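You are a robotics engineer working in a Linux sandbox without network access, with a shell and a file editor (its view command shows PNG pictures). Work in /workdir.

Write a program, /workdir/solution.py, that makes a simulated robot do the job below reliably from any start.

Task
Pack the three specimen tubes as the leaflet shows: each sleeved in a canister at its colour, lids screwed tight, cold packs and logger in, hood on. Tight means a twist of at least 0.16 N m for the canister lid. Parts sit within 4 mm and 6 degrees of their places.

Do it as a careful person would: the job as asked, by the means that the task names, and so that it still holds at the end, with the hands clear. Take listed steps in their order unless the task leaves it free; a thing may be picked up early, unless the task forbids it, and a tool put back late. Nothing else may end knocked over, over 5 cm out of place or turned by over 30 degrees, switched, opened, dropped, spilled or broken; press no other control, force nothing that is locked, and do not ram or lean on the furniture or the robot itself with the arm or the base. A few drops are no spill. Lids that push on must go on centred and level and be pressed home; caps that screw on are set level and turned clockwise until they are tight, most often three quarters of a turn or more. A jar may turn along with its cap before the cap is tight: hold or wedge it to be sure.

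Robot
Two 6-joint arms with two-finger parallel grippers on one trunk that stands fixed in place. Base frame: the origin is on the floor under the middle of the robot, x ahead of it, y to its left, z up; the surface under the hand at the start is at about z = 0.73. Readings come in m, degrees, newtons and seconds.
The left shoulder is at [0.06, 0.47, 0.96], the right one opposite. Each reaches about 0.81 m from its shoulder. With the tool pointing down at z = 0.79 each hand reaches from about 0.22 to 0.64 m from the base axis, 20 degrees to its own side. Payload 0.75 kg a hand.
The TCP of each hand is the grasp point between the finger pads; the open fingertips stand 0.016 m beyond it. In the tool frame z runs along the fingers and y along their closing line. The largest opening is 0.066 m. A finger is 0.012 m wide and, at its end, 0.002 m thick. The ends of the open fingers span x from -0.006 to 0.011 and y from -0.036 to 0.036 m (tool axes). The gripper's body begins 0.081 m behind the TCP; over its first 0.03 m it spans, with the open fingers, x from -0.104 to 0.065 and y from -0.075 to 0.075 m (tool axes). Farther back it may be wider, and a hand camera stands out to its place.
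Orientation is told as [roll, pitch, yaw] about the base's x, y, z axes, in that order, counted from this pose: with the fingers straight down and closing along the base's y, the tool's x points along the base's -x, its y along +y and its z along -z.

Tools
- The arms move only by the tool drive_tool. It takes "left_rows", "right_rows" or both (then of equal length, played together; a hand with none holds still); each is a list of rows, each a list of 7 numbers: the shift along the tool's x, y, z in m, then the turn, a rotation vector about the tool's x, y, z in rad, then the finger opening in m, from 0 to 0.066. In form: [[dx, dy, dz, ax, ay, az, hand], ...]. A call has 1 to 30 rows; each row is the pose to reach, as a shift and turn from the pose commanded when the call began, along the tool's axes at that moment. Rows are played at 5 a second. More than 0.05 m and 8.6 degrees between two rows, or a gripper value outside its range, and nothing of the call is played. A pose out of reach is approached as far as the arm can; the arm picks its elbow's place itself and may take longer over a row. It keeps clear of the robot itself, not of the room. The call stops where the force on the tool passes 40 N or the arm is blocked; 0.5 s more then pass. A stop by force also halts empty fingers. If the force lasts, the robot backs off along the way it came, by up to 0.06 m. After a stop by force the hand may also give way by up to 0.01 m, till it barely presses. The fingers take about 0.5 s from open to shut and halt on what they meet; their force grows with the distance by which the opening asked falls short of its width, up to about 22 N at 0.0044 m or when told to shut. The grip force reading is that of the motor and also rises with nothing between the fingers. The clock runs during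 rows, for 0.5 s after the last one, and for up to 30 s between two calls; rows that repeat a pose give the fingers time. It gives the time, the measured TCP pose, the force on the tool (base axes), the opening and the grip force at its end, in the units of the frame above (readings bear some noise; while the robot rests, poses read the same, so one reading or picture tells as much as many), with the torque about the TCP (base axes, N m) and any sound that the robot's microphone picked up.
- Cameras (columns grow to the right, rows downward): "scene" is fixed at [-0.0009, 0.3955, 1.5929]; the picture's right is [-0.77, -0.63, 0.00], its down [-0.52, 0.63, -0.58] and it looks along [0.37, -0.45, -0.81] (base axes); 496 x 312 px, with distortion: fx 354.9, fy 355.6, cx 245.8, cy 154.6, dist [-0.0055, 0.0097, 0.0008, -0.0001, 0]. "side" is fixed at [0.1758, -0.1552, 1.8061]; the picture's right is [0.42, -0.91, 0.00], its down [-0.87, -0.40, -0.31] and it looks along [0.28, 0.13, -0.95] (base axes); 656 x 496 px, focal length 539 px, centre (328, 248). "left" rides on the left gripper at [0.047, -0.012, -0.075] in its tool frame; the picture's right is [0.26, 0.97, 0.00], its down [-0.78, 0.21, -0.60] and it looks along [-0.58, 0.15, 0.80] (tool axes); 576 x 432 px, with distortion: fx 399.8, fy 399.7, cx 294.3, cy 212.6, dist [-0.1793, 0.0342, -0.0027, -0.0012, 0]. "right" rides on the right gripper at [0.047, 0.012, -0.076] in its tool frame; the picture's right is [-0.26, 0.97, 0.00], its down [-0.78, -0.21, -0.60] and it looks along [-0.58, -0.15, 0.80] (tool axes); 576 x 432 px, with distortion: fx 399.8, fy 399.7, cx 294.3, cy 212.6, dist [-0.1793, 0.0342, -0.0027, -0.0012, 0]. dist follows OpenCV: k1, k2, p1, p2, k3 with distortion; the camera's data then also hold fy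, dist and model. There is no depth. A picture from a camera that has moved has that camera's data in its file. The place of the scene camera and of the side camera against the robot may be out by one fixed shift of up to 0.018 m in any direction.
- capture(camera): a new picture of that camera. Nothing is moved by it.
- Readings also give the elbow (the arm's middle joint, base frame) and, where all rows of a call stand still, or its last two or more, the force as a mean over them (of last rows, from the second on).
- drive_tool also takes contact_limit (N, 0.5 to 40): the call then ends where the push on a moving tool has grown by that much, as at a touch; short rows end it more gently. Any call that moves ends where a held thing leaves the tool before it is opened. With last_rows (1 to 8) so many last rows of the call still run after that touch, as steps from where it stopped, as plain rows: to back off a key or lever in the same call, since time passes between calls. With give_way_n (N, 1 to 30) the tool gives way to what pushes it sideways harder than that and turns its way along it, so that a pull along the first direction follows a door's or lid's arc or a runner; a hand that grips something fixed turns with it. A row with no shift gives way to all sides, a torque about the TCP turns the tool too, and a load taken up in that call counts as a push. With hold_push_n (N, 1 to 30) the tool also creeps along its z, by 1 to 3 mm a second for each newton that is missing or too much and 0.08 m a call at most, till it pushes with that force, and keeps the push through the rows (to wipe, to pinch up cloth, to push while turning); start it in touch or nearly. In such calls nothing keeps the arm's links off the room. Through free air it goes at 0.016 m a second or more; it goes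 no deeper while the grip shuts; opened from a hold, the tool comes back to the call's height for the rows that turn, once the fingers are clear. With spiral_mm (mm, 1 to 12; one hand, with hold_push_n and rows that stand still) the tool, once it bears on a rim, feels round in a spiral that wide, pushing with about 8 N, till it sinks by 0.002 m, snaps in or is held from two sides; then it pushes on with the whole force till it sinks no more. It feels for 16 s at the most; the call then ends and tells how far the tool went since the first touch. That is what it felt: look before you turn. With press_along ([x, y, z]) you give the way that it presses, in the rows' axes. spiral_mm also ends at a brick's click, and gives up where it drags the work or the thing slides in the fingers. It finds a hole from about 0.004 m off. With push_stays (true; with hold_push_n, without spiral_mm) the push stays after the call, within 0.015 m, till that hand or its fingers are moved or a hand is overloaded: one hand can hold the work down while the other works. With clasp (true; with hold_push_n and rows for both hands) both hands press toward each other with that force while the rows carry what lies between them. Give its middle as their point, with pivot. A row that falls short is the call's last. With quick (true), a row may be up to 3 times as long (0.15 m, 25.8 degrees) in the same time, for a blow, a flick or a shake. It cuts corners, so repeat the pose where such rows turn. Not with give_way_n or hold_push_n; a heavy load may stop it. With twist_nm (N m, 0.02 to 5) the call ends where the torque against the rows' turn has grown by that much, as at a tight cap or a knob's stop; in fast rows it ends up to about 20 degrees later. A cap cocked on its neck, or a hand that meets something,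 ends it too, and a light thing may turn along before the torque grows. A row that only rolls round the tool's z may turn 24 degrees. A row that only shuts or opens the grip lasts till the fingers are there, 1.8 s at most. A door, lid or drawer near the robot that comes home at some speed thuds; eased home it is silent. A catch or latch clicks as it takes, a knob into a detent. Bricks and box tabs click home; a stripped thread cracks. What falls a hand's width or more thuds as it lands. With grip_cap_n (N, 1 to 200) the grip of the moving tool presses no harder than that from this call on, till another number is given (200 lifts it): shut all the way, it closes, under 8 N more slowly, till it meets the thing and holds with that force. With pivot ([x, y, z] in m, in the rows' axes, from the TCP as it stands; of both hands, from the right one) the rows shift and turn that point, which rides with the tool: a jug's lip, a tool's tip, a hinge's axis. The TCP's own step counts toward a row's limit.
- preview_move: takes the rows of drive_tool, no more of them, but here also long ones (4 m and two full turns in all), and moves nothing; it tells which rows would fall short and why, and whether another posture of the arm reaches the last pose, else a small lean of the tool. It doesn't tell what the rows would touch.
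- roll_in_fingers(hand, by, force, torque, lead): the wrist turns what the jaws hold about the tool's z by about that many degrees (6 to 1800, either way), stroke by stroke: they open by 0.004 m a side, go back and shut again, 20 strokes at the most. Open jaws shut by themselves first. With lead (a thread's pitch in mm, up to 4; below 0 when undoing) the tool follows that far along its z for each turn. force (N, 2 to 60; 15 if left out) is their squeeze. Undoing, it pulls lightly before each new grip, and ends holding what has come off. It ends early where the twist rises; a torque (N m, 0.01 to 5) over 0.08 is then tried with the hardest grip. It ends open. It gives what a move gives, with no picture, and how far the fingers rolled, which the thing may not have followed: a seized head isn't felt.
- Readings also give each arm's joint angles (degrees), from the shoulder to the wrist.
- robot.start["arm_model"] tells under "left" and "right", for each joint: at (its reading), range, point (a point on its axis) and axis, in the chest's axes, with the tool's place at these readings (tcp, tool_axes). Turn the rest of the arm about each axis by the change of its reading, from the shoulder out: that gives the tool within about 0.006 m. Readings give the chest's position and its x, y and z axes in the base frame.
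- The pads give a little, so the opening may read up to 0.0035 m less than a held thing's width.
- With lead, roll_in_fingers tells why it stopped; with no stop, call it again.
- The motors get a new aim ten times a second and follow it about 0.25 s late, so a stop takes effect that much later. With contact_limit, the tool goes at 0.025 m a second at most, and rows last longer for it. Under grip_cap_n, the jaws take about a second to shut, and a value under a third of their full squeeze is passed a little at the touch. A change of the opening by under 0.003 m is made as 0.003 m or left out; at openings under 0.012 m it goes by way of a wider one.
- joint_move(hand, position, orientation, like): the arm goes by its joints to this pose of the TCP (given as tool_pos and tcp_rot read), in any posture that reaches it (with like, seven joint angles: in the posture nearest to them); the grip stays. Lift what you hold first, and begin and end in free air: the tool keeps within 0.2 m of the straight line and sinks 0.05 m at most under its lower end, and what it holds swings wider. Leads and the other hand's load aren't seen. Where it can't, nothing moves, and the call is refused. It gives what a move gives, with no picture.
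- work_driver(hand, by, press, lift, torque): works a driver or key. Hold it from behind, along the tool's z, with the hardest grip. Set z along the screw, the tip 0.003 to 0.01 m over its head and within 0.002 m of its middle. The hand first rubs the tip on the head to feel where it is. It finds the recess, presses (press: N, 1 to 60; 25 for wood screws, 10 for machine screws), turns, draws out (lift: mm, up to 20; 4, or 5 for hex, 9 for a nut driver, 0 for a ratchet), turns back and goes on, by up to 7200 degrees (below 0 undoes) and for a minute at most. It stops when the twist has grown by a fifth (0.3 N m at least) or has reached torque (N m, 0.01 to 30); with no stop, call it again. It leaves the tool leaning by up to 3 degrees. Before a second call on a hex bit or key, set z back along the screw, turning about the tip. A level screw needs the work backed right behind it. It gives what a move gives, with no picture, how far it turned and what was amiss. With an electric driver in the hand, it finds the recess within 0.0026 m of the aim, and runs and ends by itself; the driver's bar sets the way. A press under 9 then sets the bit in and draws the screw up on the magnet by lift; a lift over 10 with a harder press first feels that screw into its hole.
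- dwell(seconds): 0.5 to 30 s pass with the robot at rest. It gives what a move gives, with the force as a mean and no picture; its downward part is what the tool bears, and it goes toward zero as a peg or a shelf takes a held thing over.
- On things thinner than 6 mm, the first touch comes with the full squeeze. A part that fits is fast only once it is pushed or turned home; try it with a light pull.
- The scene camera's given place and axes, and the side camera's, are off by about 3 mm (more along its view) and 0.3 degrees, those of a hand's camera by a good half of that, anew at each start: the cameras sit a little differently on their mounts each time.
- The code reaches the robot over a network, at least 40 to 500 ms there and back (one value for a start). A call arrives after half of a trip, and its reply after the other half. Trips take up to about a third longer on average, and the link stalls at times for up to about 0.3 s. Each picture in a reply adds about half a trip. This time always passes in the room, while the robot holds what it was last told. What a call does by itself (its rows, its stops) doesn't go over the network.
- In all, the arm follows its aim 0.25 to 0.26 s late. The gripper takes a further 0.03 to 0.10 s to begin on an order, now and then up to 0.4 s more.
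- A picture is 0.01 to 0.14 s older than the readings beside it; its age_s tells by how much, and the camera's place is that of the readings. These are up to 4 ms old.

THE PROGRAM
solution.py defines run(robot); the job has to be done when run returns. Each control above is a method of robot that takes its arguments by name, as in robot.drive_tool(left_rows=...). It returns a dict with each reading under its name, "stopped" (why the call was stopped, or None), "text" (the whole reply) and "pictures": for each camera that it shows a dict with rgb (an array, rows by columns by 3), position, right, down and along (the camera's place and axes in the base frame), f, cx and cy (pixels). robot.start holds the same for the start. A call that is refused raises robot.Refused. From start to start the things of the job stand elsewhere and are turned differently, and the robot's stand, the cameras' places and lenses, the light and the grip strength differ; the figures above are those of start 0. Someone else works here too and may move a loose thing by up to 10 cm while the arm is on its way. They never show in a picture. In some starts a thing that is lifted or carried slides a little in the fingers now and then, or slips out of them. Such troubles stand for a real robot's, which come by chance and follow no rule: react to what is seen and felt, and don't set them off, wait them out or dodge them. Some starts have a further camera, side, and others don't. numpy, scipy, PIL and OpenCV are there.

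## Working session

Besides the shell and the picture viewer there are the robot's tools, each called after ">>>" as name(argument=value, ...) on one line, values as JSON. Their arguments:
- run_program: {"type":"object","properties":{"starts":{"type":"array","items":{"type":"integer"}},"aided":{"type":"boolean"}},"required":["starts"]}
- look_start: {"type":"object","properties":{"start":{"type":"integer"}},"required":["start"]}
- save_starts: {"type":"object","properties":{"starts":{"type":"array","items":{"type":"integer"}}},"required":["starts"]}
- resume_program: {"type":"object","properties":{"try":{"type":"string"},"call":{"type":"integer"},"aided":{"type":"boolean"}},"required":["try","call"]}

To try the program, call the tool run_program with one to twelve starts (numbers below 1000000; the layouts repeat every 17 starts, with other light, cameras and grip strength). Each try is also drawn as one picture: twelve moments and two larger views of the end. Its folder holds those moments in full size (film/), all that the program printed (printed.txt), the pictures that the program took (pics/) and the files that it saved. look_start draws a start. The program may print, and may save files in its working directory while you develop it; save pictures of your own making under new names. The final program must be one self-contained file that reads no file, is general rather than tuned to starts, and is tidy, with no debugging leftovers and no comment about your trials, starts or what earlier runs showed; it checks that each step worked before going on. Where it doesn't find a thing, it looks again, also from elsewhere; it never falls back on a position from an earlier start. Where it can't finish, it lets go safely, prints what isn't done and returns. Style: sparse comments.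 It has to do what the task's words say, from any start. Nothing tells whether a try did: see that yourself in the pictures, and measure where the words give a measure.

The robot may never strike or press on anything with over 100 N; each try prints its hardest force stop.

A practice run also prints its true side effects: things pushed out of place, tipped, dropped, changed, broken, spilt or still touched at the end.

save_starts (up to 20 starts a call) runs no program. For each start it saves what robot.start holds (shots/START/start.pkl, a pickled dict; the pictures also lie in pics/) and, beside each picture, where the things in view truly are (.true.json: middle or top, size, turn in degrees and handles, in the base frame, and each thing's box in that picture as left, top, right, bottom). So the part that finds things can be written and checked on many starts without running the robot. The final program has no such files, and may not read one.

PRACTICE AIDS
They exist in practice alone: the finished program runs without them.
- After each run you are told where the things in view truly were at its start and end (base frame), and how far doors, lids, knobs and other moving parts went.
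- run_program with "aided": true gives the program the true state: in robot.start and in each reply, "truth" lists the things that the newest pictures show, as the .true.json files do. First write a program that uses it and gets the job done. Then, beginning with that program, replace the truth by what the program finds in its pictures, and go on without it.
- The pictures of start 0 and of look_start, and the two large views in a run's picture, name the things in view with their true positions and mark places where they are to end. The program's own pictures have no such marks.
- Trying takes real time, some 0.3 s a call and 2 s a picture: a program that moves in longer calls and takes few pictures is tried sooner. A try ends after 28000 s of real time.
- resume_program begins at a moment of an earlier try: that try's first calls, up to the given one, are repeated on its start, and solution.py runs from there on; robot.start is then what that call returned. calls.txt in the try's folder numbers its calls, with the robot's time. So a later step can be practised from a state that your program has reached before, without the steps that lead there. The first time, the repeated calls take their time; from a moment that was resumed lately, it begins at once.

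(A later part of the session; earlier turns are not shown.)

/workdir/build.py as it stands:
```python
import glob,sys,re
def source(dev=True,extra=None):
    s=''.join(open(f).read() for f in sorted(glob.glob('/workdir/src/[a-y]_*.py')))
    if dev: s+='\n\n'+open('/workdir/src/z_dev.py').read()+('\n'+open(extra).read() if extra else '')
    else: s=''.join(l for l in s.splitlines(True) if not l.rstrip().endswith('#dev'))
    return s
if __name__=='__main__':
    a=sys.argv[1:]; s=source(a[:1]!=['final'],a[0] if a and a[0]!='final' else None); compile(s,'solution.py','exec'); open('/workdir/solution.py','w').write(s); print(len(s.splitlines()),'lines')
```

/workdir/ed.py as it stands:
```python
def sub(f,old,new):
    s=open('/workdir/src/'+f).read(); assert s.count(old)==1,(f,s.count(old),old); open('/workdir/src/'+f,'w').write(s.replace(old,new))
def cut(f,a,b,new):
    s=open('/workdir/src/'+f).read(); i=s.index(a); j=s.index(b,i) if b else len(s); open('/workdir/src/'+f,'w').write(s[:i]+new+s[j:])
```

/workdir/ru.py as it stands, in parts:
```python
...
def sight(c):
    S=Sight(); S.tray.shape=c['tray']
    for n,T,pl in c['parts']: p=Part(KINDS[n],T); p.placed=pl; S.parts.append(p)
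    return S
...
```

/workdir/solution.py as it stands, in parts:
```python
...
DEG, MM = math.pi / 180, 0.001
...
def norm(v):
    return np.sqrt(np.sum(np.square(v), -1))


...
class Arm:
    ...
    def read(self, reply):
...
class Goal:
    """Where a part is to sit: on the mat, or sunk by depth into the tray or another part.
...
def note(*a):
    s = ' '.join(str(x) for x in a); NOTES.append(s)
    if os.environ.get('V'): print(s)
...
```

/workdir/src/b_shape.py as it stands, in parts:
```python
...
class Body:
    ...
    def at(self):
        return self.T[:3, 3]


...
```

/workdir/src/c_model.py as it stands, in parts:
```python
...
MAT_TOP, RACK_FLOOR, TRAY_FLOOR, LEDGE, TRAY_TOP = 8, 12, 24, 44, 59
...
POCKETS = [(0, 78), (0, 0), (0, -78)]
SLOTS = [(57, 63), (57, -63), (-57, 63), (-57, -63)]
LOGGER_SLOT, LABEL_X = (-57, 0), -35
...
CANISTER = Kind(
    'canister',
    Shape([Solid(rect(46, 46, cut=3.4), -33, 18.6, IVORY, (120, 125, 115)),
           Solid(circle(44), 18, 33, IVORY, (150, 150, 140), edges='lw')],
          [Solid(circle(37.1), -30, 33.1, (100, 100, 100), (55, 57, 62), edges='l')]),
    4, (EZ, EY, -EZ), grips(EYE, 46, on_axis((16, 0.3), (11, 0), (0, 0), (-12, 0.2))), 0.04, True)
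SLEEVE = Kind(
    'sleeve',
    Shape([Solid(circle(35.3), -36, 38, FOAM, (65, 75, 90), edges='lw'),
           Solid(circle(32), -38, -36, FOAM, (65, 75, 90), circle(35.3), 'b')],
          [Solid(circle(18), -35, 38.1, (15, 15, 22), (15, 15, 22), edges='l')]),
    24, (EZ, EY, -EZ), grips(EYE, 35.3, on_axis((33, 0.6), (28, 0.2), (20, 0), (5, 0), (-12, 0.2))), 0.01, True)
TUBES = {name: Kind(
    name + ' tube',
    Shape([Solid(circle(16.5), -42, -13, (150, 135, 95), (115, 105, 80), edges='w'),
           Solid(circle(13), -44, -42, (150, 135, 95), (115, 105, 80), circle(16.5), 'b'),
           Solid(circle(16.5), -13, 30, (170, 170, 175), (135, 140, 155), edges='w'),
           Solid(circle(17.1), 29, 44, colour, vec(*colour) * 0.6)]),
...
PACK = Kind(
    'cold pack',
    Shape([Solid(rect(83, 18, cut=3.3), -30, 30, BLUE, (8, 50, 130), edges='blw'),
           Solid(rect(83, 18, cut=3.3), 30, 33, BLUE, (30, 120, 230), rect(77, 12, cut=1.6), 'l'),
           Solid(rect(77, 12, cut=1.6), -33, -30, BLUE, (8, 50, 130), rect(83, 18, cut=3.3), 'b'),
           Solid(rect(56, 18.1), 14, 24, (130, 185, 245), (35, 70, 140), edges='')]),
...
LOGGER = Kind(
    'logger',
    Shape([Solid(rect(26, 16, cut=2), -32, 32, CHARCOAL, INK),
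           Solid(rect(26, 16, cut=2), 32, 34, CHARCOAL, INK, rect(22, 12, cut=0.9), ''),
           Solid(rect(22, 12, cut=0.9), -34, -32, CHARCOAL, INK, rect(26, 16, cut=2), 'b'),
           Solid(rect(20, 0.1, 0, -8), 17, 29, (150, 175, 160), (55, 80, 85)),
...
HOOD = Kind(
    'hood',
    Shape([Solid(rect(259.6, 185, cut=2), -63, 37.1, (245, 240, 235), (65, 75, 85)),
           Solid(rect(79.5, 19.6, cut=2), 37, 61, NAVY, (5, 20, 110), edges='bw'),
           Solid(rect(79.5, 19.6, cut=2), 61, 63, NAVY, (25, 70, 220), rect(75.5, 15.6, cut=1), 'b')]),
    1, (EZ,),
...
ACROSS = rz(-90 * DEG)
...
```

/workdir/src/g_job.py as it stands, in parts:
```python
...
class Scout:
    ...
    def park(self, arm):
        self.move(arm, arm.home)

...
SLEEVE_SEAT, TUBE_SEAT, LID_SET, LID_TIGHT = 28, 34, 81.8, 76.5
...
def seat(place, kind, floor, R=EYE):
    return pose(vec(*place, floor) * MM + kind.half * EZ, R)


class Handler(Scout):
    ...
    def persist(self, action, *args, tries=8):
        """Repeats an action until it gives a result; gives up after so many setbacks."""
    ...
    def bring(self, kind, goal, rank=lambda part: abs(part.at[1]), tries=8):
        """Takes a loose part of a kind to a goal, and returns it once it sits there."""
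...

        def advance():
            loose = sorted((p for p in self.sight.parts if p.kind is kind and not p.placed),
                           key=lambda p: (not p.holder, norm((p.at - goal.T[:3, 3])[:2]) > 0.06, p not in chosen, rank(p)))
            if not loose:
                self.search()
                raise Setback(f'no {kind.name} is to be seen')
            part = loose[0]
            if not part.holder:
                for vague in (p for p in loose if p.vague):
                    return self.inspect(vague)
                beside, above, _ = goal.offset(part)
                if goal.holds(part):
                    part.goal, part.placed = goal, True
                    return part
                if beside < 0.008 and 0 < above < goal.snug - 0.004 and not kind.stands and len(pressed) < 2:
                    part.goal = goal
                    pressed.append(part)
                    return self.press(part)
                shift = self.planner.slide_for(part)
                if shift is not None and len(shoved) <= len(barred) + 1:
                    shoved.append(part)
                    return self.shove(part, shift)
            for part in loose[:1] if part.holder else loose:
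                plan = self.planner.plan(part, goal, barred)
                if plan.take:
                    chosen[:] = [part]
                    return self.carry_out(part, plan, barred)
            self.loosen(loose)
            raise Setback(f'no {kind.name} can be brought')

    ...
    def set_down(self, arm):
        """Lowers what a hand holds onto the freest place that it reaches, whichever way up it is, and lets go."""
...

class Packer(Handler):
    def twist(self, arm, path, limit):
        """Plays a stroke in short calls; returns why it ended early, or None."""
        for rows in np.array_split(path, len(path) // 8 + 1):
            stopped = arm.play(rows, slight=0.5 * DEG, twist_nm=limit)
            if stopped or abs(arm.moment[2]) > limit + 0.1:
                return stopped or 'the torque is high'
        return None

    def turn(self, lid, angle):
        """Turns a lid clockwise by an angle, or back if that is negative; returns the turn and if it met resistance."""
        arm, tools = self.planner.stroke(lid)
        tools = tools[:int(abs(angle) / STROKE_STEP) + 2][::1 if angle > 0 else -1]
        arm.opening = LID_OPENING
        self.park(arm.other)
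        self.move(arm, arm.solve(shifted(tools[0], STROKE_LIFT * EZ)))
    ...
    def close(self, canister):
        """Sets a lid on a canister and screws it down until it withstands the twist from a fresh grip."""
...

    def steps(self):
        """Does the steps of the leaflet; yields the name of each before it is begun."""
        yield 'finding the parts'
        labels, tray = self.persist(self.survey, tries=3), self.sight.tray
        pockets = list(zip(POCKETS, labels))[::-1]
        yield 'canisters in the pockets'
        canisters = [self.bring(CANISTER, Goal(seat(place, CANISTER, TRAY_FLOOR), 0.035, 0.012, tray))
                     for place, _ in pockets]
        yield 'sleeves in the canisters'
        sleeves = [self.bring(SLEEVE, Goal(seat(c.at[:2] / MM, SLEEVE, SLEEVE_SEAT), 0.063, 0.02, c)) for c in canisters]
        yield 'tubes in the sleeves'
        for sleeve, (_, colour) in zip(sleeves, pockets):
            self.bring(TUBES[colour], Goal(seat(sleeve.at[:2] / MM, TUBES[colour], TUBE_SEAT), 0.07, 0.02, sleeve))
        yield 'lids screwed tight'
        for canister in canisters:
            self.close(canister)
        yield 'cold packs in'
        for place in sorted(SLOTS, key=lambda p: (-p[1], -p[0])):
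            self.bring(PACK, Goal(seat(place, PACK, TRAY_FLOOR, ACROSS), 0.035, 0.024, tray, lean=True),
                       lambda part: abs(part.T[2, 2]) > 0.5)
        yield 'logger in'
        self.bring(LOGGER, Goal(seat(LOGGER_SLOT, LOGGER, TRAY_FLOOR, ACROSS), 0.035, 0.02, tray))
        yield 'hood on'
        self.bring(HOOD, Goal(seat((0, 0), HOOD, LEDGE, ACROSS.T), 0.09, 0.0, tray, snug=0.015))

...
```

```bash
cd /workdir && python - <<'E'
from ed import *
s=open('src/g_job.py').read()
i=s.index('    def steps(self):')
s=s[:i]+'''    def find_parts(self):
        self.labels = self.persist(self.survey, tries=3)[::-1]

    def pack_canisters(self):
        for place in POCKETS[::-1]:
            goal = Goal(seat(place, CANISTER, TRAY_FLOOR), 0.035, 0.012, self.sight.tray)
            self.canisters.append(self.bring(CANISTER, goal))

    def pack_sleeves(self):
        for canister in self.canisters:
            goal = Goal(seat(canister.at[:2] / MM, SLEEVE, SLEEVE_SEAT), 0.063, 0.02, canister)
            self.sleeves.append(self.bring(SLEEVE, goal))

    def pack_tubes(self):
        for sleeve, colour in zip(self.sleeves, self.labels):
            self.bring(TUBES[colour], Goal(seat(sleeve.at[:2] / MM, TUBES[colour], TUBE_SEAT), 0.07, 0.02, sleeve))

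    def close_canisters(self):
        for canister in self.canisters:
            self.close(canister)

    def pack_cold_packs(self):
        for place in sorted(SLOTS, key=lambda p: (-p[1], -p[0])):
            goal = Goal(seat(place, PACK, TRAY_FLOOR, ACROSS), 0.035, 0.024, self.sight.tray, lean=True)
            self.bring(PACK, goal, lambda part: abs(part.T[2, 2]) > 0.5)

    def pack_logger(self):
        self.bring(LOGGER, Goal(seat(LOGGER_SLOT, LOGGER, TRAY_FLOOR, ACROSS), 0.035, 0.02, self.sight.tray))

    def put_hood_on(self):
        self.bring(HOOD, Goal(seat((0, 0), HOOD, LEDGE, ACROSS.T), 0.09, 0.0, self.sight.tray, snug=0.015))

    def withdraw(self, arm):
        if arm.part:
            self.set_down(arm)
        self.missing = []
        self.park(arm)
        return True


STEPS = {'finding the parts': Packer.find_parts,
         'canisters in the pockets': Packer.pack_canisters,
         'sleeves in the canisters': Packer.pack_sleeves,
         'tubes in the sleeves': Packer.pack_tubes,
         'lids screwed tight': Packer.close_canisters,
         'cold packs in': Packer.pack_cold_packs,
         'logger in': Packer.pack_logger,
         'hood on': Packer.put_hood_on}


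def run(robot):
    packer, to_do = Packer(robot), list(STEPS)
    try:
        while to_do:
            note('STEP', to_do[0])  #dev
            STEPS[to_do[0]](packer)
            to_do.pop(0)
        print('Packed: all steps are done.')
    except Setback as setback:
        print(f'Stopped ({setback}). Not done: {", ".join(to_do)}.')
    packer.missing = []
    for arm in packer.arms:
        try:
            packer.persist(packer.withdraw, arm, tries=2)
        except Setback as setback:
            print(f'The {arm.name} arm stays where it is: {setback}.')
'''
s=s.replace('''class Packer(Handler):
    def twist(''','''class Packer(Handler):
    """Does the steps of the leaflet."""

    def __init__(self, robot):
        super().__init__(robot)
        self.labels, self.canisters, self.sleeves = [], [], []

    def twist(''')
s=s.replace('''        def advance():
            loose = sorted((p for p in self.sight.parts if p.kind is kind and not p.placed),
                           key=lambda p: (not p.holder, norm((p.at - goal.T[:3, 3])[:2]) > 0.06, p not in chosen, rank(p)))
''','''        def order(part):
            return not part.holder, norm((part.at - goal.T[:3, 3])[:2]) > 0.06, part not in chosen, rank(part)

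        def advance():
            loose = sorted((p for p in self.sight.parts if p.kind is kind and not p.placed), key=order)
''')
open('src/g_job.py','w').write(s)
E
python build.py final; awk 'length>120{print FILENAME": "FNR": "length": "$0}' solution.py; grep -n "note(\|show(\|mmdeg" solution.py; cat src/b_shape.py src/c_model.py
```

```text
2619 lines


# ---------------------------------------------------------------- shapes, built from convex solids (sizes in mm)

def rect(lx, ly, x=0.0, y=0.0, cut=0.0):
    a, b = lx / 2, ly / 2
    ring = [(a, -b), (a, b), (-a, b), (-a, -b)]
    if cut:
        ring = [(a, cut - b), (a, b - cut), (a - cut, b), (cut - a, b),
                (-a, b - cut), (-a, cut - b), (cut - a, -b), (a - cut, -b)]
    return np.array(ring) + (x, y)


def circle(d, x=0.0, y=0.0):
    t = np.arange(32) * math.pi / 16
    return np.c_[np.cos(t), np.sin(t)] * d / 2 * 1.003 + (x, y)


class Solid:
    """A convex frustum from the outline low at z0 to the outline high at z1."""

    def __init__(self, low, z0, z1, top, wall=None, high=None, edges='blw'):
        high = low if high is None else high
        n = len(low)
        self.low = np.c_[low, np.full(n, z0)] / 1000
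        self.high = np.c_[high, np.full(n, z1)] / 1000
        self.round, self.edges = n > 16, edges
        side = unit(np.cross(np.roll(self.low, -1, 0) - self.low, self.high - self.low))
        self.normals = np.vstack([side, EZ, -EZ])
        self.offsets = np.r_[np.sum(side * self.low, 1), z1 / 1000, -z0 / 1000]
        self.top = vec(*top)
        self.wall = self.top * 0.55 if wall is None else vec(*wall)
        self.corners = np.vstack([self.low, self.high])
        self.middle, self.half = (self.corners.max(0) + self.corners.min(0)) / 2, np.ptp(self.corners, axis=0) / 2

    def span(self, eye, dirs):
        """Where rays enter and leave, and through which faces."""
        slope = dirs @ self.normals.T
        slope[np.abs(slope) < 1e-9] = 1e-9
        t = (self.offsets - self.normals @ eye) / slope
        enter, leave = np.where(slope < 0, t, -9.0), np.where(slope > 0, t, 9.0)
        i, j, k = enter.argmax(1), leave.argmin(1), np.arange(len(t))
        return enter[k, i], leave[k, j], i, j

    def distance(self, pts):
        """Signed distance of points from the box or cylinder round the solid."""
        d = np.abs(pts - self.middle)
        if self.round:
            d = np.stack([norm(d[..., :2]) - self.half[0], d[..., 2] - self.half[2]], -1)
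        else:
            d = d - self.half
        return norm(np.maximum(d, 0)) + np.minimum(d.max(-1), 0)

    def lines(self, eye):
        """Edges as pairs of end points; b, l and w in edges stand for bottom, lid and wall."""
        out = [np.stack([ring, np.roll(ring, -1, 0)], 1)
               for ring, key in ((self.low, 'b'), (self.high, 'l')) if key in self.edges]
        if 'w' in self.edges and not self.round:
            out.append(np.stack([self.low, self.high], 1))
        elif 'w' in self.edges:
            a, b = self.low.mean(0), self.high.mean(0)
            ra, rb = norm(self.low[0] - a) / 1.003, norm(self.high[0] - b) / 1.003
            d = eye - a
            c = (ra + (rb - ra) * d[2] / (b[2] - a[2])) / max(math.hypot(d[0], d[1]), 1e-9)
            if abs(c) < 1:
                for sign in (1, -1):
                    e = rz(math.atan2(d[1], d[0]) + sign * math.acos(c))[:, 0]
                    out.append(np.array([[a + ra * e, b + rb * e]]))
        return out


class Shape:
    """Solids less holes."""

    def __init__(self, solids, holes=()):
        self.solids, self.holes = list(solids), list(holes)
        self.corners = np.vstack([s.corners for s in self.solids])
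        self.lo, self.hi = self.corners.min(0), self.corners.max(0)
        self.middle = (self.lo + self.hi) / 2
        self.radius = norm(self.corners - self.middle).max()
        self.round = any(s.round for s in self.solids)

    def trace(self, T, eye, dirs):
        """Distance (inf for a miss) and colour of what unit rays meet."""
        far, colour = np.full(len(dirs), np.inf), np.zeros((len(dirs), 3))
        eye, dirs = (eye - T[:3, 3]) @ T[:3, :3], dirs @ T[:3, :3]
        safe = np.where(np.abs(dirs) < 1e-9, 1e-9, dirs)
        a, b = (self.lo - eye) / safe, (self.hi - eye) / safe
        rays = np.flatnonzero(np.maximum(a, b).min(1) > np.maximum(np.minimum(a, b).max(1), 0))
        if not len(rays):
            return far, colour
        parts, n = self.solids + self.holes, len(self.solids)
        enter, leave, first, last = map(np.array, zip(*(s.span(eye, dirs[rays]) for s in parts)))
        t = np.vstack([enter[:n], leave[n:]])
        good = (enter < leave) & (t > 0.004)
        if self.holes:
            inside = (enter[None] < t[:, None] + 1e-6) & (t[:, None] + 1e-6 < leave[None])
            good &= inside[:, :n].any(1) & ~inside[:, n:].any(1)
        t = np.where(good, t, np.inf)
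        best = t.argmin(0)
        far[rays] = t.min(0)
        for k in np.unique(best):
            m, s = best == k, parts[k]
            up = (s.normals[first[k, m]] if k < n else -s.normals[last[k, m]]) @ T[2, :3]
            colour[rays[m]] = s.wall + np.clip(up, -0.3, 1)[:, None] * (s.top - s.wall)
        return far, colour

    def lines(self, T, eye):
        eye = (eye - T[:3, 3]) @ T[:3, :3]
        found = [g for s in self.solids + self.holes for g in s.lines(eye)]
        return apply(T, np.vstack(found)) if found else np.zeros((0, 2, 3))


class Body:
    """A shape at a pose; slop is how far its edges may lie from the model's, None for a mere occluder."""

    def __init__(self, shape, T=pose(), slop=None):
        self.shape, self.T, self.slop = shape, T, slop

    @property
    def at(self):
        return self.T[:3, 3]


def clearance(pts, radii, bodies, limit=0.05):
    """Least distance of each set of spheres from the bodies, up to limit."""
    least = np.full(pts.shape[:-1], limit)
    for body in bodies:
        local = (pts - body.T[:3, 3]) @ body.T[:3, :3]
        near = np.maximum(body.shape.lo - local, local - body.shape.hi).max(-1) - radii < limit
        if near.any():
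            d = np.min([solid.distance(local[near]) for solid in body.shape.solids], 0)
            least[near] = np.minimum(least[near], d - np.broadcast_to(radii, near.shape)[near])
    return least.min(-1)


def trace(bodies, eye, dirs):
    """Distance, colour and index of the nearest body along each ray (-1 for none)."""
    far, colour, who = np.full(len(dirs), np.inf), np.zeros((len(dirs), 3)), np.full(len(dirs), -1)
    for k, body in enumerate(bodies):
        to = apply(body.T, body.shape.middle) - eye
        rays = np.flatnonzero(to @ to - np.maximum(dirs @ to, 0) ** 2 < body.shape.radius ** 2)
        if len(rays):
            t, c = body.shape.trace(body.T, eye, dirs[rays])
            m = t < far[rays]
            far[rays[m]], colour[rays[m]], who[rays[m]] = t[m], c[m], k
    return far, colour, who


# ---------------------------------------------------------------- pictures

TONE_AXES = np.array([[1 / 3, 1 / 3, 1 / 3], [1.0, -1.0, 0.0], [0.5, 0.5, -1.0]])


def tone(rgb):
    """Log brightness and two log colour ratios."""
    return np.log(np.maximum(rgb, 0) + 20.0) @ TONE_AXES.T


class Picture:
    def __init__(self, data):
        self.rgb = np.ascontiguousarray(data['rgb'], np.uint8)
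        self.h, self.w = self.rgb.shape[:2]
        self.f = vec(data['f'], data.get('fy', data['f']))
        self.c = vec(data['cx'], data['cy'])
        self.dist = np.asarray(data.get('dist', np.zeros(5)), float)
        u, _, vt = np.linalg.svd(np.array([data['right'], data['down'], data['along']], float).T)
        self.read = pose(data['position'], u @ vt)
        self.T = self.read
        self.screens, self.mask = [], None

    def bend(self, xy):
        k1, k2, p1, p2, k3 = self.dist
        x, y = xy[..., 0], xy[..., 1]
        r = x * x + y * y
        g = 1 + r * (k1 + r * (k2 + r * k3))
        return np.stack([x * g + 2 * p1 * x * y + p2 * (r + 2 * x * x),
                         y * g + p1 * (r + 2 * y * y) + 2 * p2 * x * y], -1)

    def project(self, pts, T=None):
        """Pixels of points; far outside the picture for what lies beside or behind the camera."""
        T = self.T if T is None else T
        p = (pts - T[:3, 3]) @ T[:3, :3]
        xy = p[..., :2] / np.maximum(p[..., 2:], 1e-4)
        wild = (np.abs(xy).max(-1) > 1.25) | (p[..., 2] < 0.01)
        return np.where(wild[..., None], -999.0, self.bend(np.clip(xy, -2, 2)) * self.f + self.c)

    def rays(self, uv):
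        want = (np.asarray(uv, float) - self.c) / self.f
        xy = want.copy()
        for _ in range(10):
            xy += want - self.bend(xy)
        d = np.c_[xy, np.ones(len(xy))]
        return unit(d) @ self.T[:3, :3].T

    def within(self, uv, margin=2):
        u, v = uv[..., 0], uv[..., 1]
        return (u > margin) & (u < self.w - 1 - margin) & (v > margin) & (v < self.h - 1 - margin)

    def sample(self, uv, image=None):
        """Colours at pixels given as rows by columns by 2."""
        uv = uv.astype(np.float32)
        return cv2.remap(self.rgb if image is None else image, uv[..., 0], uv[..., 1],
                         cv2.INTER_LINEAR, borderMode=cv2.BORDER_REPLICATE).astype(np.float32)


class Outline:
    """Points on the edges of the chosen bodies that should show in a picture, with the colour step across each.

    If lenient, what lies behind the bodies may be lighter or darker than expected.
    """

    def __init__(self, pic, bodies, chosen, pitch=5.0, lenient=False):
        eye = pic.T[:3, 3]
        pts, along, owner = [], [], []
        for body in chosen:
            ends = body.shape.lines(body.T, eye)
            d = ends[:, 1] - ends[:, 0]
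            mid = ends.mean(1) - eye
            seen = norm(np.cross(d, mid)) / np.maximum(norm(mid), 0.05) ** 2 * pic.f[0]
            total = np.r_[0, np.cumsum(seen / pitch)]
            at = np.arange(0.5, total[-1])
            i = np.searchsorted(total, at) - 1
            pts.append(ends[i, 0] + d[i] * ((at - total[i]) / (total[i + 1] - total[i]))[:, None])
            along.append(unit(d[i]))
            owner.append(np.full(len(i), bodies.index(body)))
        self.pts, along, self.owner = map(np.concatenate, (pts, along, owner))
        self.uv = pic.project(self.pts)
        self.normal = unit((pic.project(self.pts + 1e-4 * along) - self.uv)[:, ::-1] * (-1, 1))
        self.keep(pic.within(self.uv, 4))
        n = len(self.pts)
        rays = pic.rays(np.vstack([self.uv + s * self.normal for s in (-0.7, 0.7, -2.0, 2.0)]))
        far, colour, who = trace(bodies, eye, rays)
        far, who, shade = far.reshape(4, n), who.reshape(4, n), tone(colour).reshape(4, n, 3)
        reach = norm(self.pts - eye)
        slack = 0.0015 + 3 * reach / pic.f[0]
        slop = np.array([b.slop for b in bodies] + [0.0], float)
        self.scale = pic.f[0] / reach
        self.blur = np.hypot(slop[self.owner] * self.scale, 0.6)
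        self.step, mine = shade[1] - shade[0], who[:2] == self.owner
        self.flip_cost = np.where(~mine.all(0) & lenient, 0.25, 2)
        self.sides, self.inner = shade[2:].transpose(1, 0, 2), (who[2:] == self.owner).T
        slack = slack + mine * np.array([b.shape.round for b in bodies])[self.owner] * np.sqrt(0.05 / self.scale)
        own = mine & (np.abs(far[:2] - reach) < slack)
        clean = norm(shade[3] - shade[2] - self.step) < 0.8 * norm(self.step)
        screened = np.isnan(slop[who]) & (far < reach)
        self.keep(own.any(0) & (far[:2] > reach - slack).all(0) & ~screened.any(0) & clean
                  & (norm(self.step) > 0.16))

    def __len__(self):
        return len(self.pts)

    def keep(self, mask):
        for name, value in vars(self).items():
            setattr(self, name, value[mask])

    def search(self, pic, reach):
        """For each point the offsets (px) of edges across it and how well each matches."""
        offsets = np.arange(-int(reach) - 2, int(reach) + 2.1, 0.5)
        line = self.uv[:, None] + offsets[None, :, None] * self.normal[:, None]
        tangent = self.normal[:, None, ::-1] * (1, -1)
        rgb = sum(pic.sample(line + s * tangent) for s in (-1.5, 0, 1.5)) / 3
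        shade = tone(rgb)
        step = shade[:, 8:] - shade[:, :-8]
        size, want = norm(step), norm(self.step)[:, None]
        agree = np.einsum('nkc,nc->nk', step, self.step) / (size * want + 1e-9)
        flipped = np.einsum('nkc,nc->nk', step, self.step * (-1, 1, 1)) / (size * want + 1e-9)
        agree = np.maximum(agree, flipped - self.flip_cost[:, None])
        match = np.clip(size / (0.1 + 0.3 * want), 0, 1) ** 2 * np.clip(0.4 + 0.6 * agree, 0.03, 1) ** 2
        root = np.sqrt(rgb + 4)
        slope = norm(root[:, 5:-1] - root[:, 1:-5])
        a, b, c = slope[:, :-2], slope[:, 1:-1], slope[:, 2:]
        match = np.where((b >= a) & (b > c) & pic.within(line[:, 4:-4]), match, 0)
        where = offsets[4:-4] + 0.25 * np.clip((c - a) / (2 * b - a - c + 1e-9), -1, 1)
        best = np.argsort(-match, axis=1)[:, :6]
        self.found, self.match = np.take_along_axis(where, best, 1), np.take_along_axis(match, best, 1)

    def pull(self, at, spread):
        """Offset from at to the edge that each point most likely belongs to, and the trust in it."""
        miss = self.found - at[:, None]
        like = self.match * np.exp(-0.5 * (miss / spread[:, None]) ** 2)
        total = like.sum(1) + 1e-12
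        return (like * miss).sum(1) / total, like.max(1) / (total + 0.15)

    def rates(self, pic, centre):
        """Pixels along the normal for a nudge of the points about centre."""
        g = np.sum((pic.project(self.pts + 1e-5 * EYE[:, None]) - self.uv) * self.normal, 2).T / 1e-5
        return np.c_[g, np.cross(self.pts - centre, g)]


def align(terms, prior, offset, doubt):
    """The nudge that lays outlines on their edges, the information in them and the support of each point.

    terms are (outline, rates, picture); the pose is offset from where prior (an information matrix) has it,
    and doubt (a covariance) is how far off it may be.
    """
    spreads = [np.sqrt(np.einsum('ni,ij,nj->n', J, doubt, J)) for _, J, _ in terms]
    for (outline, _, pic), spread in zip(terms, spreads):
        outline.search(pic, min(40, 4 + 2.5 * np.percentile(spread, 80)))
    d = np.zeros(6)
    for share in (1, 0.7, 0.5, 0.35, 0.25, 0.2):
        A, b = np.zeros((6, 6)), -prior @ (offset + d)
        for (outline, J, _), spread in zip(terms, spreads):
            width = np.hypot(share * spread, outline.blur)
            miss, trust = outline.pull(J @ d, 1.3 * width)
            w = trust / width ** 2 / 6
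            A, b = A + J.T @ (J * w[:, None]), b + J.T @ (w * miss)
        d += np.linalg.solve(A + prior, b)
    return d, A, np.concatenate([o.pull(J @ d, 0.5 + o.blur)[1] for o, J, _ in terms])


# ---------------------------------------------------------------- the bench, its parts and the gripper

MAT_TOP, RACK_FLOOR, TRAY_FLOOR, LEDGE, TRAY_TOP = 8, 12, 24, 44, 59
MAT_X, MAT_Y = (-195, 138.6), (-426, 430)
TABLE_FRONT, TABLE_LEFT = -255, 500
POCKETS = [(0, 78), (0, 0), (0, -78)]
SLOTS = [(57, 63), (57, -63), (-57, 63), (-57, -63)]
LOGGER_SLOT, LABEL_X = (-57, 0), -35
TUBE_HOLES = [(105, 210), (105, 290), (105, 370)]
RACK_SLOTS = [(x, y) for x in (-153, -97) for y in (-227, -343)]
STAND = (-155, -60)
COLOURS = {'red': (240, 35, 40), 'yellow': (250, 220, 55), 'green': (22, 190, 65)}
WHITE, SLATE, GREY = (235, 228, 222), (40, 45, 62), (130, 128, 130)


def tray_shape(labels):
    holes = []
    for lx, ly, (x, y) in ([(47.1, 47.1, p) for p in POCKETS] + [(19.5, 84.4, p) for p in SLOTS]
                           + [(17.3, 27.4, LOGGER_SLOT)]):
        holes += [Solid(rect(lx, ly, x, y), TRAY_FLOOR, TRAY_TOP - 1.99, (125, 122, 125), (35, 38, 48), edges='lb'),
                  Solid(rect(lx, ly, x, y), TRAY_TOP - 2, TRAY_TOP + 0.01, WHITE, GREY, rect(lx + 4, ly + 4, x, y), '')]
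    return Shape([Solid(rect(186, 260.2), MAT_TOP, LEDGE, WHITE, (55, 65, 75), edges='lw'),
                  Solid(rect(152.2, 226.5), LEDGE - 0.1, TRAY_TOP - 2, WHITE, (60, 62, 70), edges='lb'),
                  Solid(rect(152.2, 226.5), TRAY_TOP - 2, TRAY_TOP, WHITE, GREY, rect(148.2, 222.5), '')]
                 + [Solid(rect(11.3, 33.4, LABEL_X, y), TRAY_TOP - 1, TRAY_TOP + 0.1, COLOURS[name], edges='l')
                    for name, (_, y) in zip(labels, POCKETS)], holes)


def slab(xs, ys, z0, z1, top, wall=None, edges='l'):
    return Shape([Solid(rect(np.ptp(xs), np.ptp(ys), np.mean(xs), np.mean(ys)), z0, z1, top, wall, edges=edges)])


def rack(lx, ly, x, y, top):
    return Body(Shape([Solid(rect(lx, ly, x, y), MAT_TOP, top, SLATE, (18, 20, 28))]), slop=0.8 * MM)


MAT = Body(slab(MAT_X, MAT_Y, 0, MAT_TOP, (110, 150, 130), (110, 150, 130)), slop=2 * MM)
TABLE = Body(slab((TABLE_FRONT, 700), (-1500, TABLE_LEFT), -30, 0, (190, 182, 182)), slop=4 * MM)
RACKS = [rack(33.5, 199, 105.4, 290.5, 36.7), rack(92, 220, -125, -285.3, 22.8), rack(35.5, 47.4, *STAND, 23.2)]
PEDESTAL = Shape([Solid(rect(520, 960, -140), -360, -113, SLATE), Solid(circle(212), -114, -65, SLATE)])
LEAFLET = Body(slab((0, 40), (-300, 300), 0, 340, WHITE), pose((0.15, 0, 0), ry(22 * DEG)))


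class Kind:
    """A sort of part: its shape, its turns about z that look alike, the axes that may point up and its grips."""

    def __init__(self, name, shape, turns, ups, grips, mass, stands=False):
        self.name, self.shape, self.mass, self.stands = name, shape, mass, stands
        self.detour = 2.5
        self.round = turns > 4
        self.turns = pose(R=rz(np.arange(turns) * 2 * math.pi / turns))
        self.ups, self.half = ups, shape.hi[2]
        self.grips, self.widths, self.costs = map(np.array, zip(*grips))
        fine = clearance(apply(self.grips, PALM), 0.0, [Body(shape)]) > 3 * MM
        self.grips, self.widths, self.costs = self.grips[fine], self.widths[fine], self.costs[fine]
        rings = [(s.low, s.high) for s in shape.solids]
        self.skin = np.vstack([(a + t * (b - a))[::4 if len(a) > 16 else 1] for a, b in rings for t in (0, 0.5, 1)])
        if not self.round:
            self.skin = np.vstack([self.skin] + [box_points(s.middle - s.half, s.middle + s.half, 0.03)
                                                 for s in shape.solids[:1]])

    def height(self, T):
        """How far the origin lies above the lowest point."""
        return -(self.shape.corners @ T[2, :3]).min()


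def box_points(lo, hi, step):
    pts = grid(*(np.linspace(a, b, int((b - a) / step) + 2) for a, b in zip(lo, hi)))
    return pts[(np.isclose(pts, lo) | np.isclose(pts, hi)).any(1)]


def grips(frame, width, points, leans=range(-105, 106, 7), shorts=(0, 5, 9), cost=0.0):
    """Tool poses that close along the y of frame on points (x, y, z, cost), leaning off its z."""
    return [(pose(vec(*p[:3]) * MM, frame @ ry(lean * DEG) @ DOWN) @ pose(vec(-2, 0, -4 - short) * MM),
             width * MM, cost + p[3] + 0.02 * short ** 2) for p in points for lean in leans for short in shorts]


def on_axis(*heights):
    return [(0, 0, z, cost) for z, cost in heights]


FINGER_Z = vec(16, 12, 7, 1, -6, -14, -22, -31, -40, -50, -60, -70)
FINGER = np.vstack([np.c_[np.interp(FINGER_Z, (-60, 16), x), np.interp(FINGER_Z, (-70, 16), y), FINGER_Z]
                    for x in ((-35, -6), (-5, 2.5), (25, 11)) for y in ((0, 0), (42, 3))]) * MM
FINGERTIP = vec(2.5, 0, 16) * MM
BLOCKS = [((-38, -75, -115), (20, 75, -73)), ((-104, -22, -125), (-38, 22, -77)), ((20, -28, -105), (62, 28, -75))]
PALM = np.vstack([box_points(vec(*lo) * MM, vec(*hi) * MM, 0.024) for lo, hi in BLOCKS])
PALM = PALM[PALM[:, 2] > -0.106]


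def finger_points(opening):
    half = FINGER + (0, opening / 2, 0)
    return np.vstack([half, half * (1, -1, 1)])


@functools.lru_cache(100)
def gripper_shape(opening, grow=0.0):
    """Fingers in slices, and the blocks behind them."""
    def cut(z, side):
        x = [np.interp(z, (-60, 16), ends) for ends in ((-35 - grow, -6 - grow), (25 + grow, 11 + grow))]
        y = np.interp(z, (-70, 16), (42, 3))
        return rect(x[1] - x[0], y + grow, np.mean(x), side * (opening / MM + y + grow) / 2)
    levels = (-70, 16 + grow) if grow else (-70, -50, -34, -20, -8, 4, 16)
    fingers = [Solid(cut(a, side), a, b, SLATE, high=cut(b, side))
               for a, b in zip(levels, levels[1:]) for side in (1, -1)]
    blocks = [slab((lo[0], hi[0]), (lo[1], hi[1]), lo[2], hi[2], SLATE).solids[0] for lo, hi in BLOCKS]
    return Shape(fingers + blocks + [Solid(rect(70, 70), -230, -110, SLATE)])


IVORY, FOAM, ORANGE, BLUE = (225, 215, 200), (165, 168, 185), (250, 120, 50), (45, 140, 245)
CHARCOAL, INK, NAVY = (45, 48, 62), (12, 16, 27), (35, 85, 240)
CANISTER = Kind(
    'canister',
    Shape([Solid(rect(46, 46, cut=3.4), -33, 18.6, IVORY, (120, 125, 115)),
           Solid(circle(44), 18, 33, IVORY, (150, 150, 140), edges='lw')],
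          [Solid(circle(37.1), -30, 33.1, (100, 100, 100), (55, 57, 62), edges='l')]),
    4, (EZ, EY, -EZ), grips(EYE, 46, on_axis((16, 0.3), (11, 0), (0, 0), (-12, 0.2))), 0.04, True)
SLEEVE = Kind(
    'sleeve',
    Shape([Solid(circle(35.3), -36, 38, FOAM, (65, 75, 90), edges='lw'),
           Solid(circle(32), -38, -36, FOAM, (65, 75, 90), circle(35.3), 'b')],
          [Solid(circle(18), -35, 38.1, (15, 15, 22), (15, 15, 22), edges='l')]),
    24, (EZ, EY, -EZ), grips(EYE, 35.3, on_axis((33, 0.6), (28, 0.2), (20, 0), (5, 0), (-12, 0.2))), 0.01, True)
TUBES = {name: Kind(
    name + ' tube',
    Shape([Solid(circle(16.5), -42, -13, (150, 135, 95), (115, 105, 80), edges='w'),
           Solid(circle(13), -44, -42, (150, 135, 95), (115, 105, 80), circle(16.5), 'b'),
           Solid(circle(16.5), -13, 30, (170, 170, 175), (135, 140, 155), edges='w'),
           Solid(circle(17.1), 29, 44, colour, vec(*colour) * 0.6)]),
    24, (EZ, EY), grips(EYE, 17, on_axis((38, 0.2), (33, 0), (20, 0), (0, 0), (-20, 0.2))), 0.015)
    for name, colour in COLOURS.items()}
LID = Kind(
    'lid',
    Shape([Solid(circle(51.7), -25, 25, ORANGE, (160, 55, 15))],
          [Solid(circle(45), -25.1, 22, (110, 40, 12), (70, 22, 8), edges='b')]),
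    24, (EZ, EY, -EZ), grips(EYE, 52, on_axis((17, 0.3), (10, 0), (0, 0), (-10, 0.2))), 0.03, True)
PACK = Kind(
    'cold pack',
    Shape([Solid(rect(83, 18, cut=3.3), -30, 30, BLUE, (8, 50, 130), edges='blw'),
           Solid(rect(83, 18, cut=3.3), 30, 33, BLUE, (30, 120, 230), rect(77, 12, cut=1.6), 'l'),
           Solid(rect(77, 12, cut=1.6), -33, -30, BLUE, (8, 50, 130), rect(83, 18, cut=3.3), 'b'),
           Solid(rect(56, 18.1), 14, 24, (130, 185, 245), (35, 70, 140), edges='')]),
    2, (EZ, EY, EX, -EZ),
    grips(EYE, 18, [(x, 0, z, (x / 30) ** 2 + c) for x in (0, -15, 15, -28, 28) for z, c in ((24, 0.3), (16, 0))]
          + [(x, 0, 25, 3.0) for x in (-36, 36)], range(-91, 92, 7), (0, 6))
    + [grip for a in (90, -90) for grip in grips(rx(a * DEG), 66, [(0, 0, 0, 0)], (-14, -7, 0, 7, 14), (14,), -3.0)],
    0.08)
LOGGER = Kind(
    'logger',
    Shape([Solid(rect(26, 16, cut=2), -32, 32, CHARCOAL, INK),
           Solid(rect(26, 16, cut=2), 32, 34, CHARCOAL, INK, rect(22, 12, cut=0.9), ''),
           Solid(rect(22, 12, cut=0.9), -34, -32, CHARCOAL, INK, rect(26, 16, cut=2), 'b'),
           Solid(rect(20, 0.1, 0, -8), 17, 29, (150, 175, 160), (55, 80, 85)),
           Solid(rect(7, 1, 0, -8), 6.5, 13.5, (30, 160, 70), (12, 70, 40), edges='')]),
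    1, (EZ, EY, -EY, EX, -EX),
    [grip for k in range(4) for grip in grips(rz(k * 90 * DEG), 26 if k % 2 else 16,
                                              on_axis((29, 0.4), (24, 0.1), (10, 0), (-10, 0.2)))], 0.03)
HOOD = Kind(
    'hood',
    Shape([Solid(rect(259.6, 185, cut=2), -63, 37.1, (245, 240, 235), (65, 75, 85)),
           Solid(rect(79.5, 19.6, cut=2), 37, 61, NAVY, (5, 20, 110), edges='bw'),
           Solid(rect(79.5, 19.6, cut=2), 61, 63, NAVY, (25, 70, 220), rect(75.5, 15.6, cut=1), 'b')]),
    1, (EZ,),
    [grip for k in (0, 2) for grip in grips(rz(k * 90 * DEG), 20, [(x, 0, 54, (x / 10) ** 2) for x in (0, -8, 8)],
                                            range(-63, 64, 3), (0, 3))], 0.25)


HOMES = {PACK: RACK_SLOTS, LOGGER: [STAND], **{kind: TUBE_HOLES for kind in TUBES.values()}}
ACROSS = rz(-90 * DEG)


class Part(Body):
    """goal is where it is meant to go, placed whether it sits there, and vague whether it needs a closer look.

    odds are the evidence for its pose and for those, turned about, that have the same outline.
    """

    def __init__(self, kind, T):
        super().__init__(kind.shape, T, 0.35 * MM)
        self.kind = kind
        self.holder, self.goal, self.placed = None, None, False
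        self.merit, self.seen, self.vague = 0.0, 0, False
        self.odds = np.zeros({SLEEVE: 2, LID: 2, LOGGER: 4}.get(kind, 0))
```

```bash
cd /workdir && python build.py && cp -r src /tmp/src_018
```

```text
2721 lines
```

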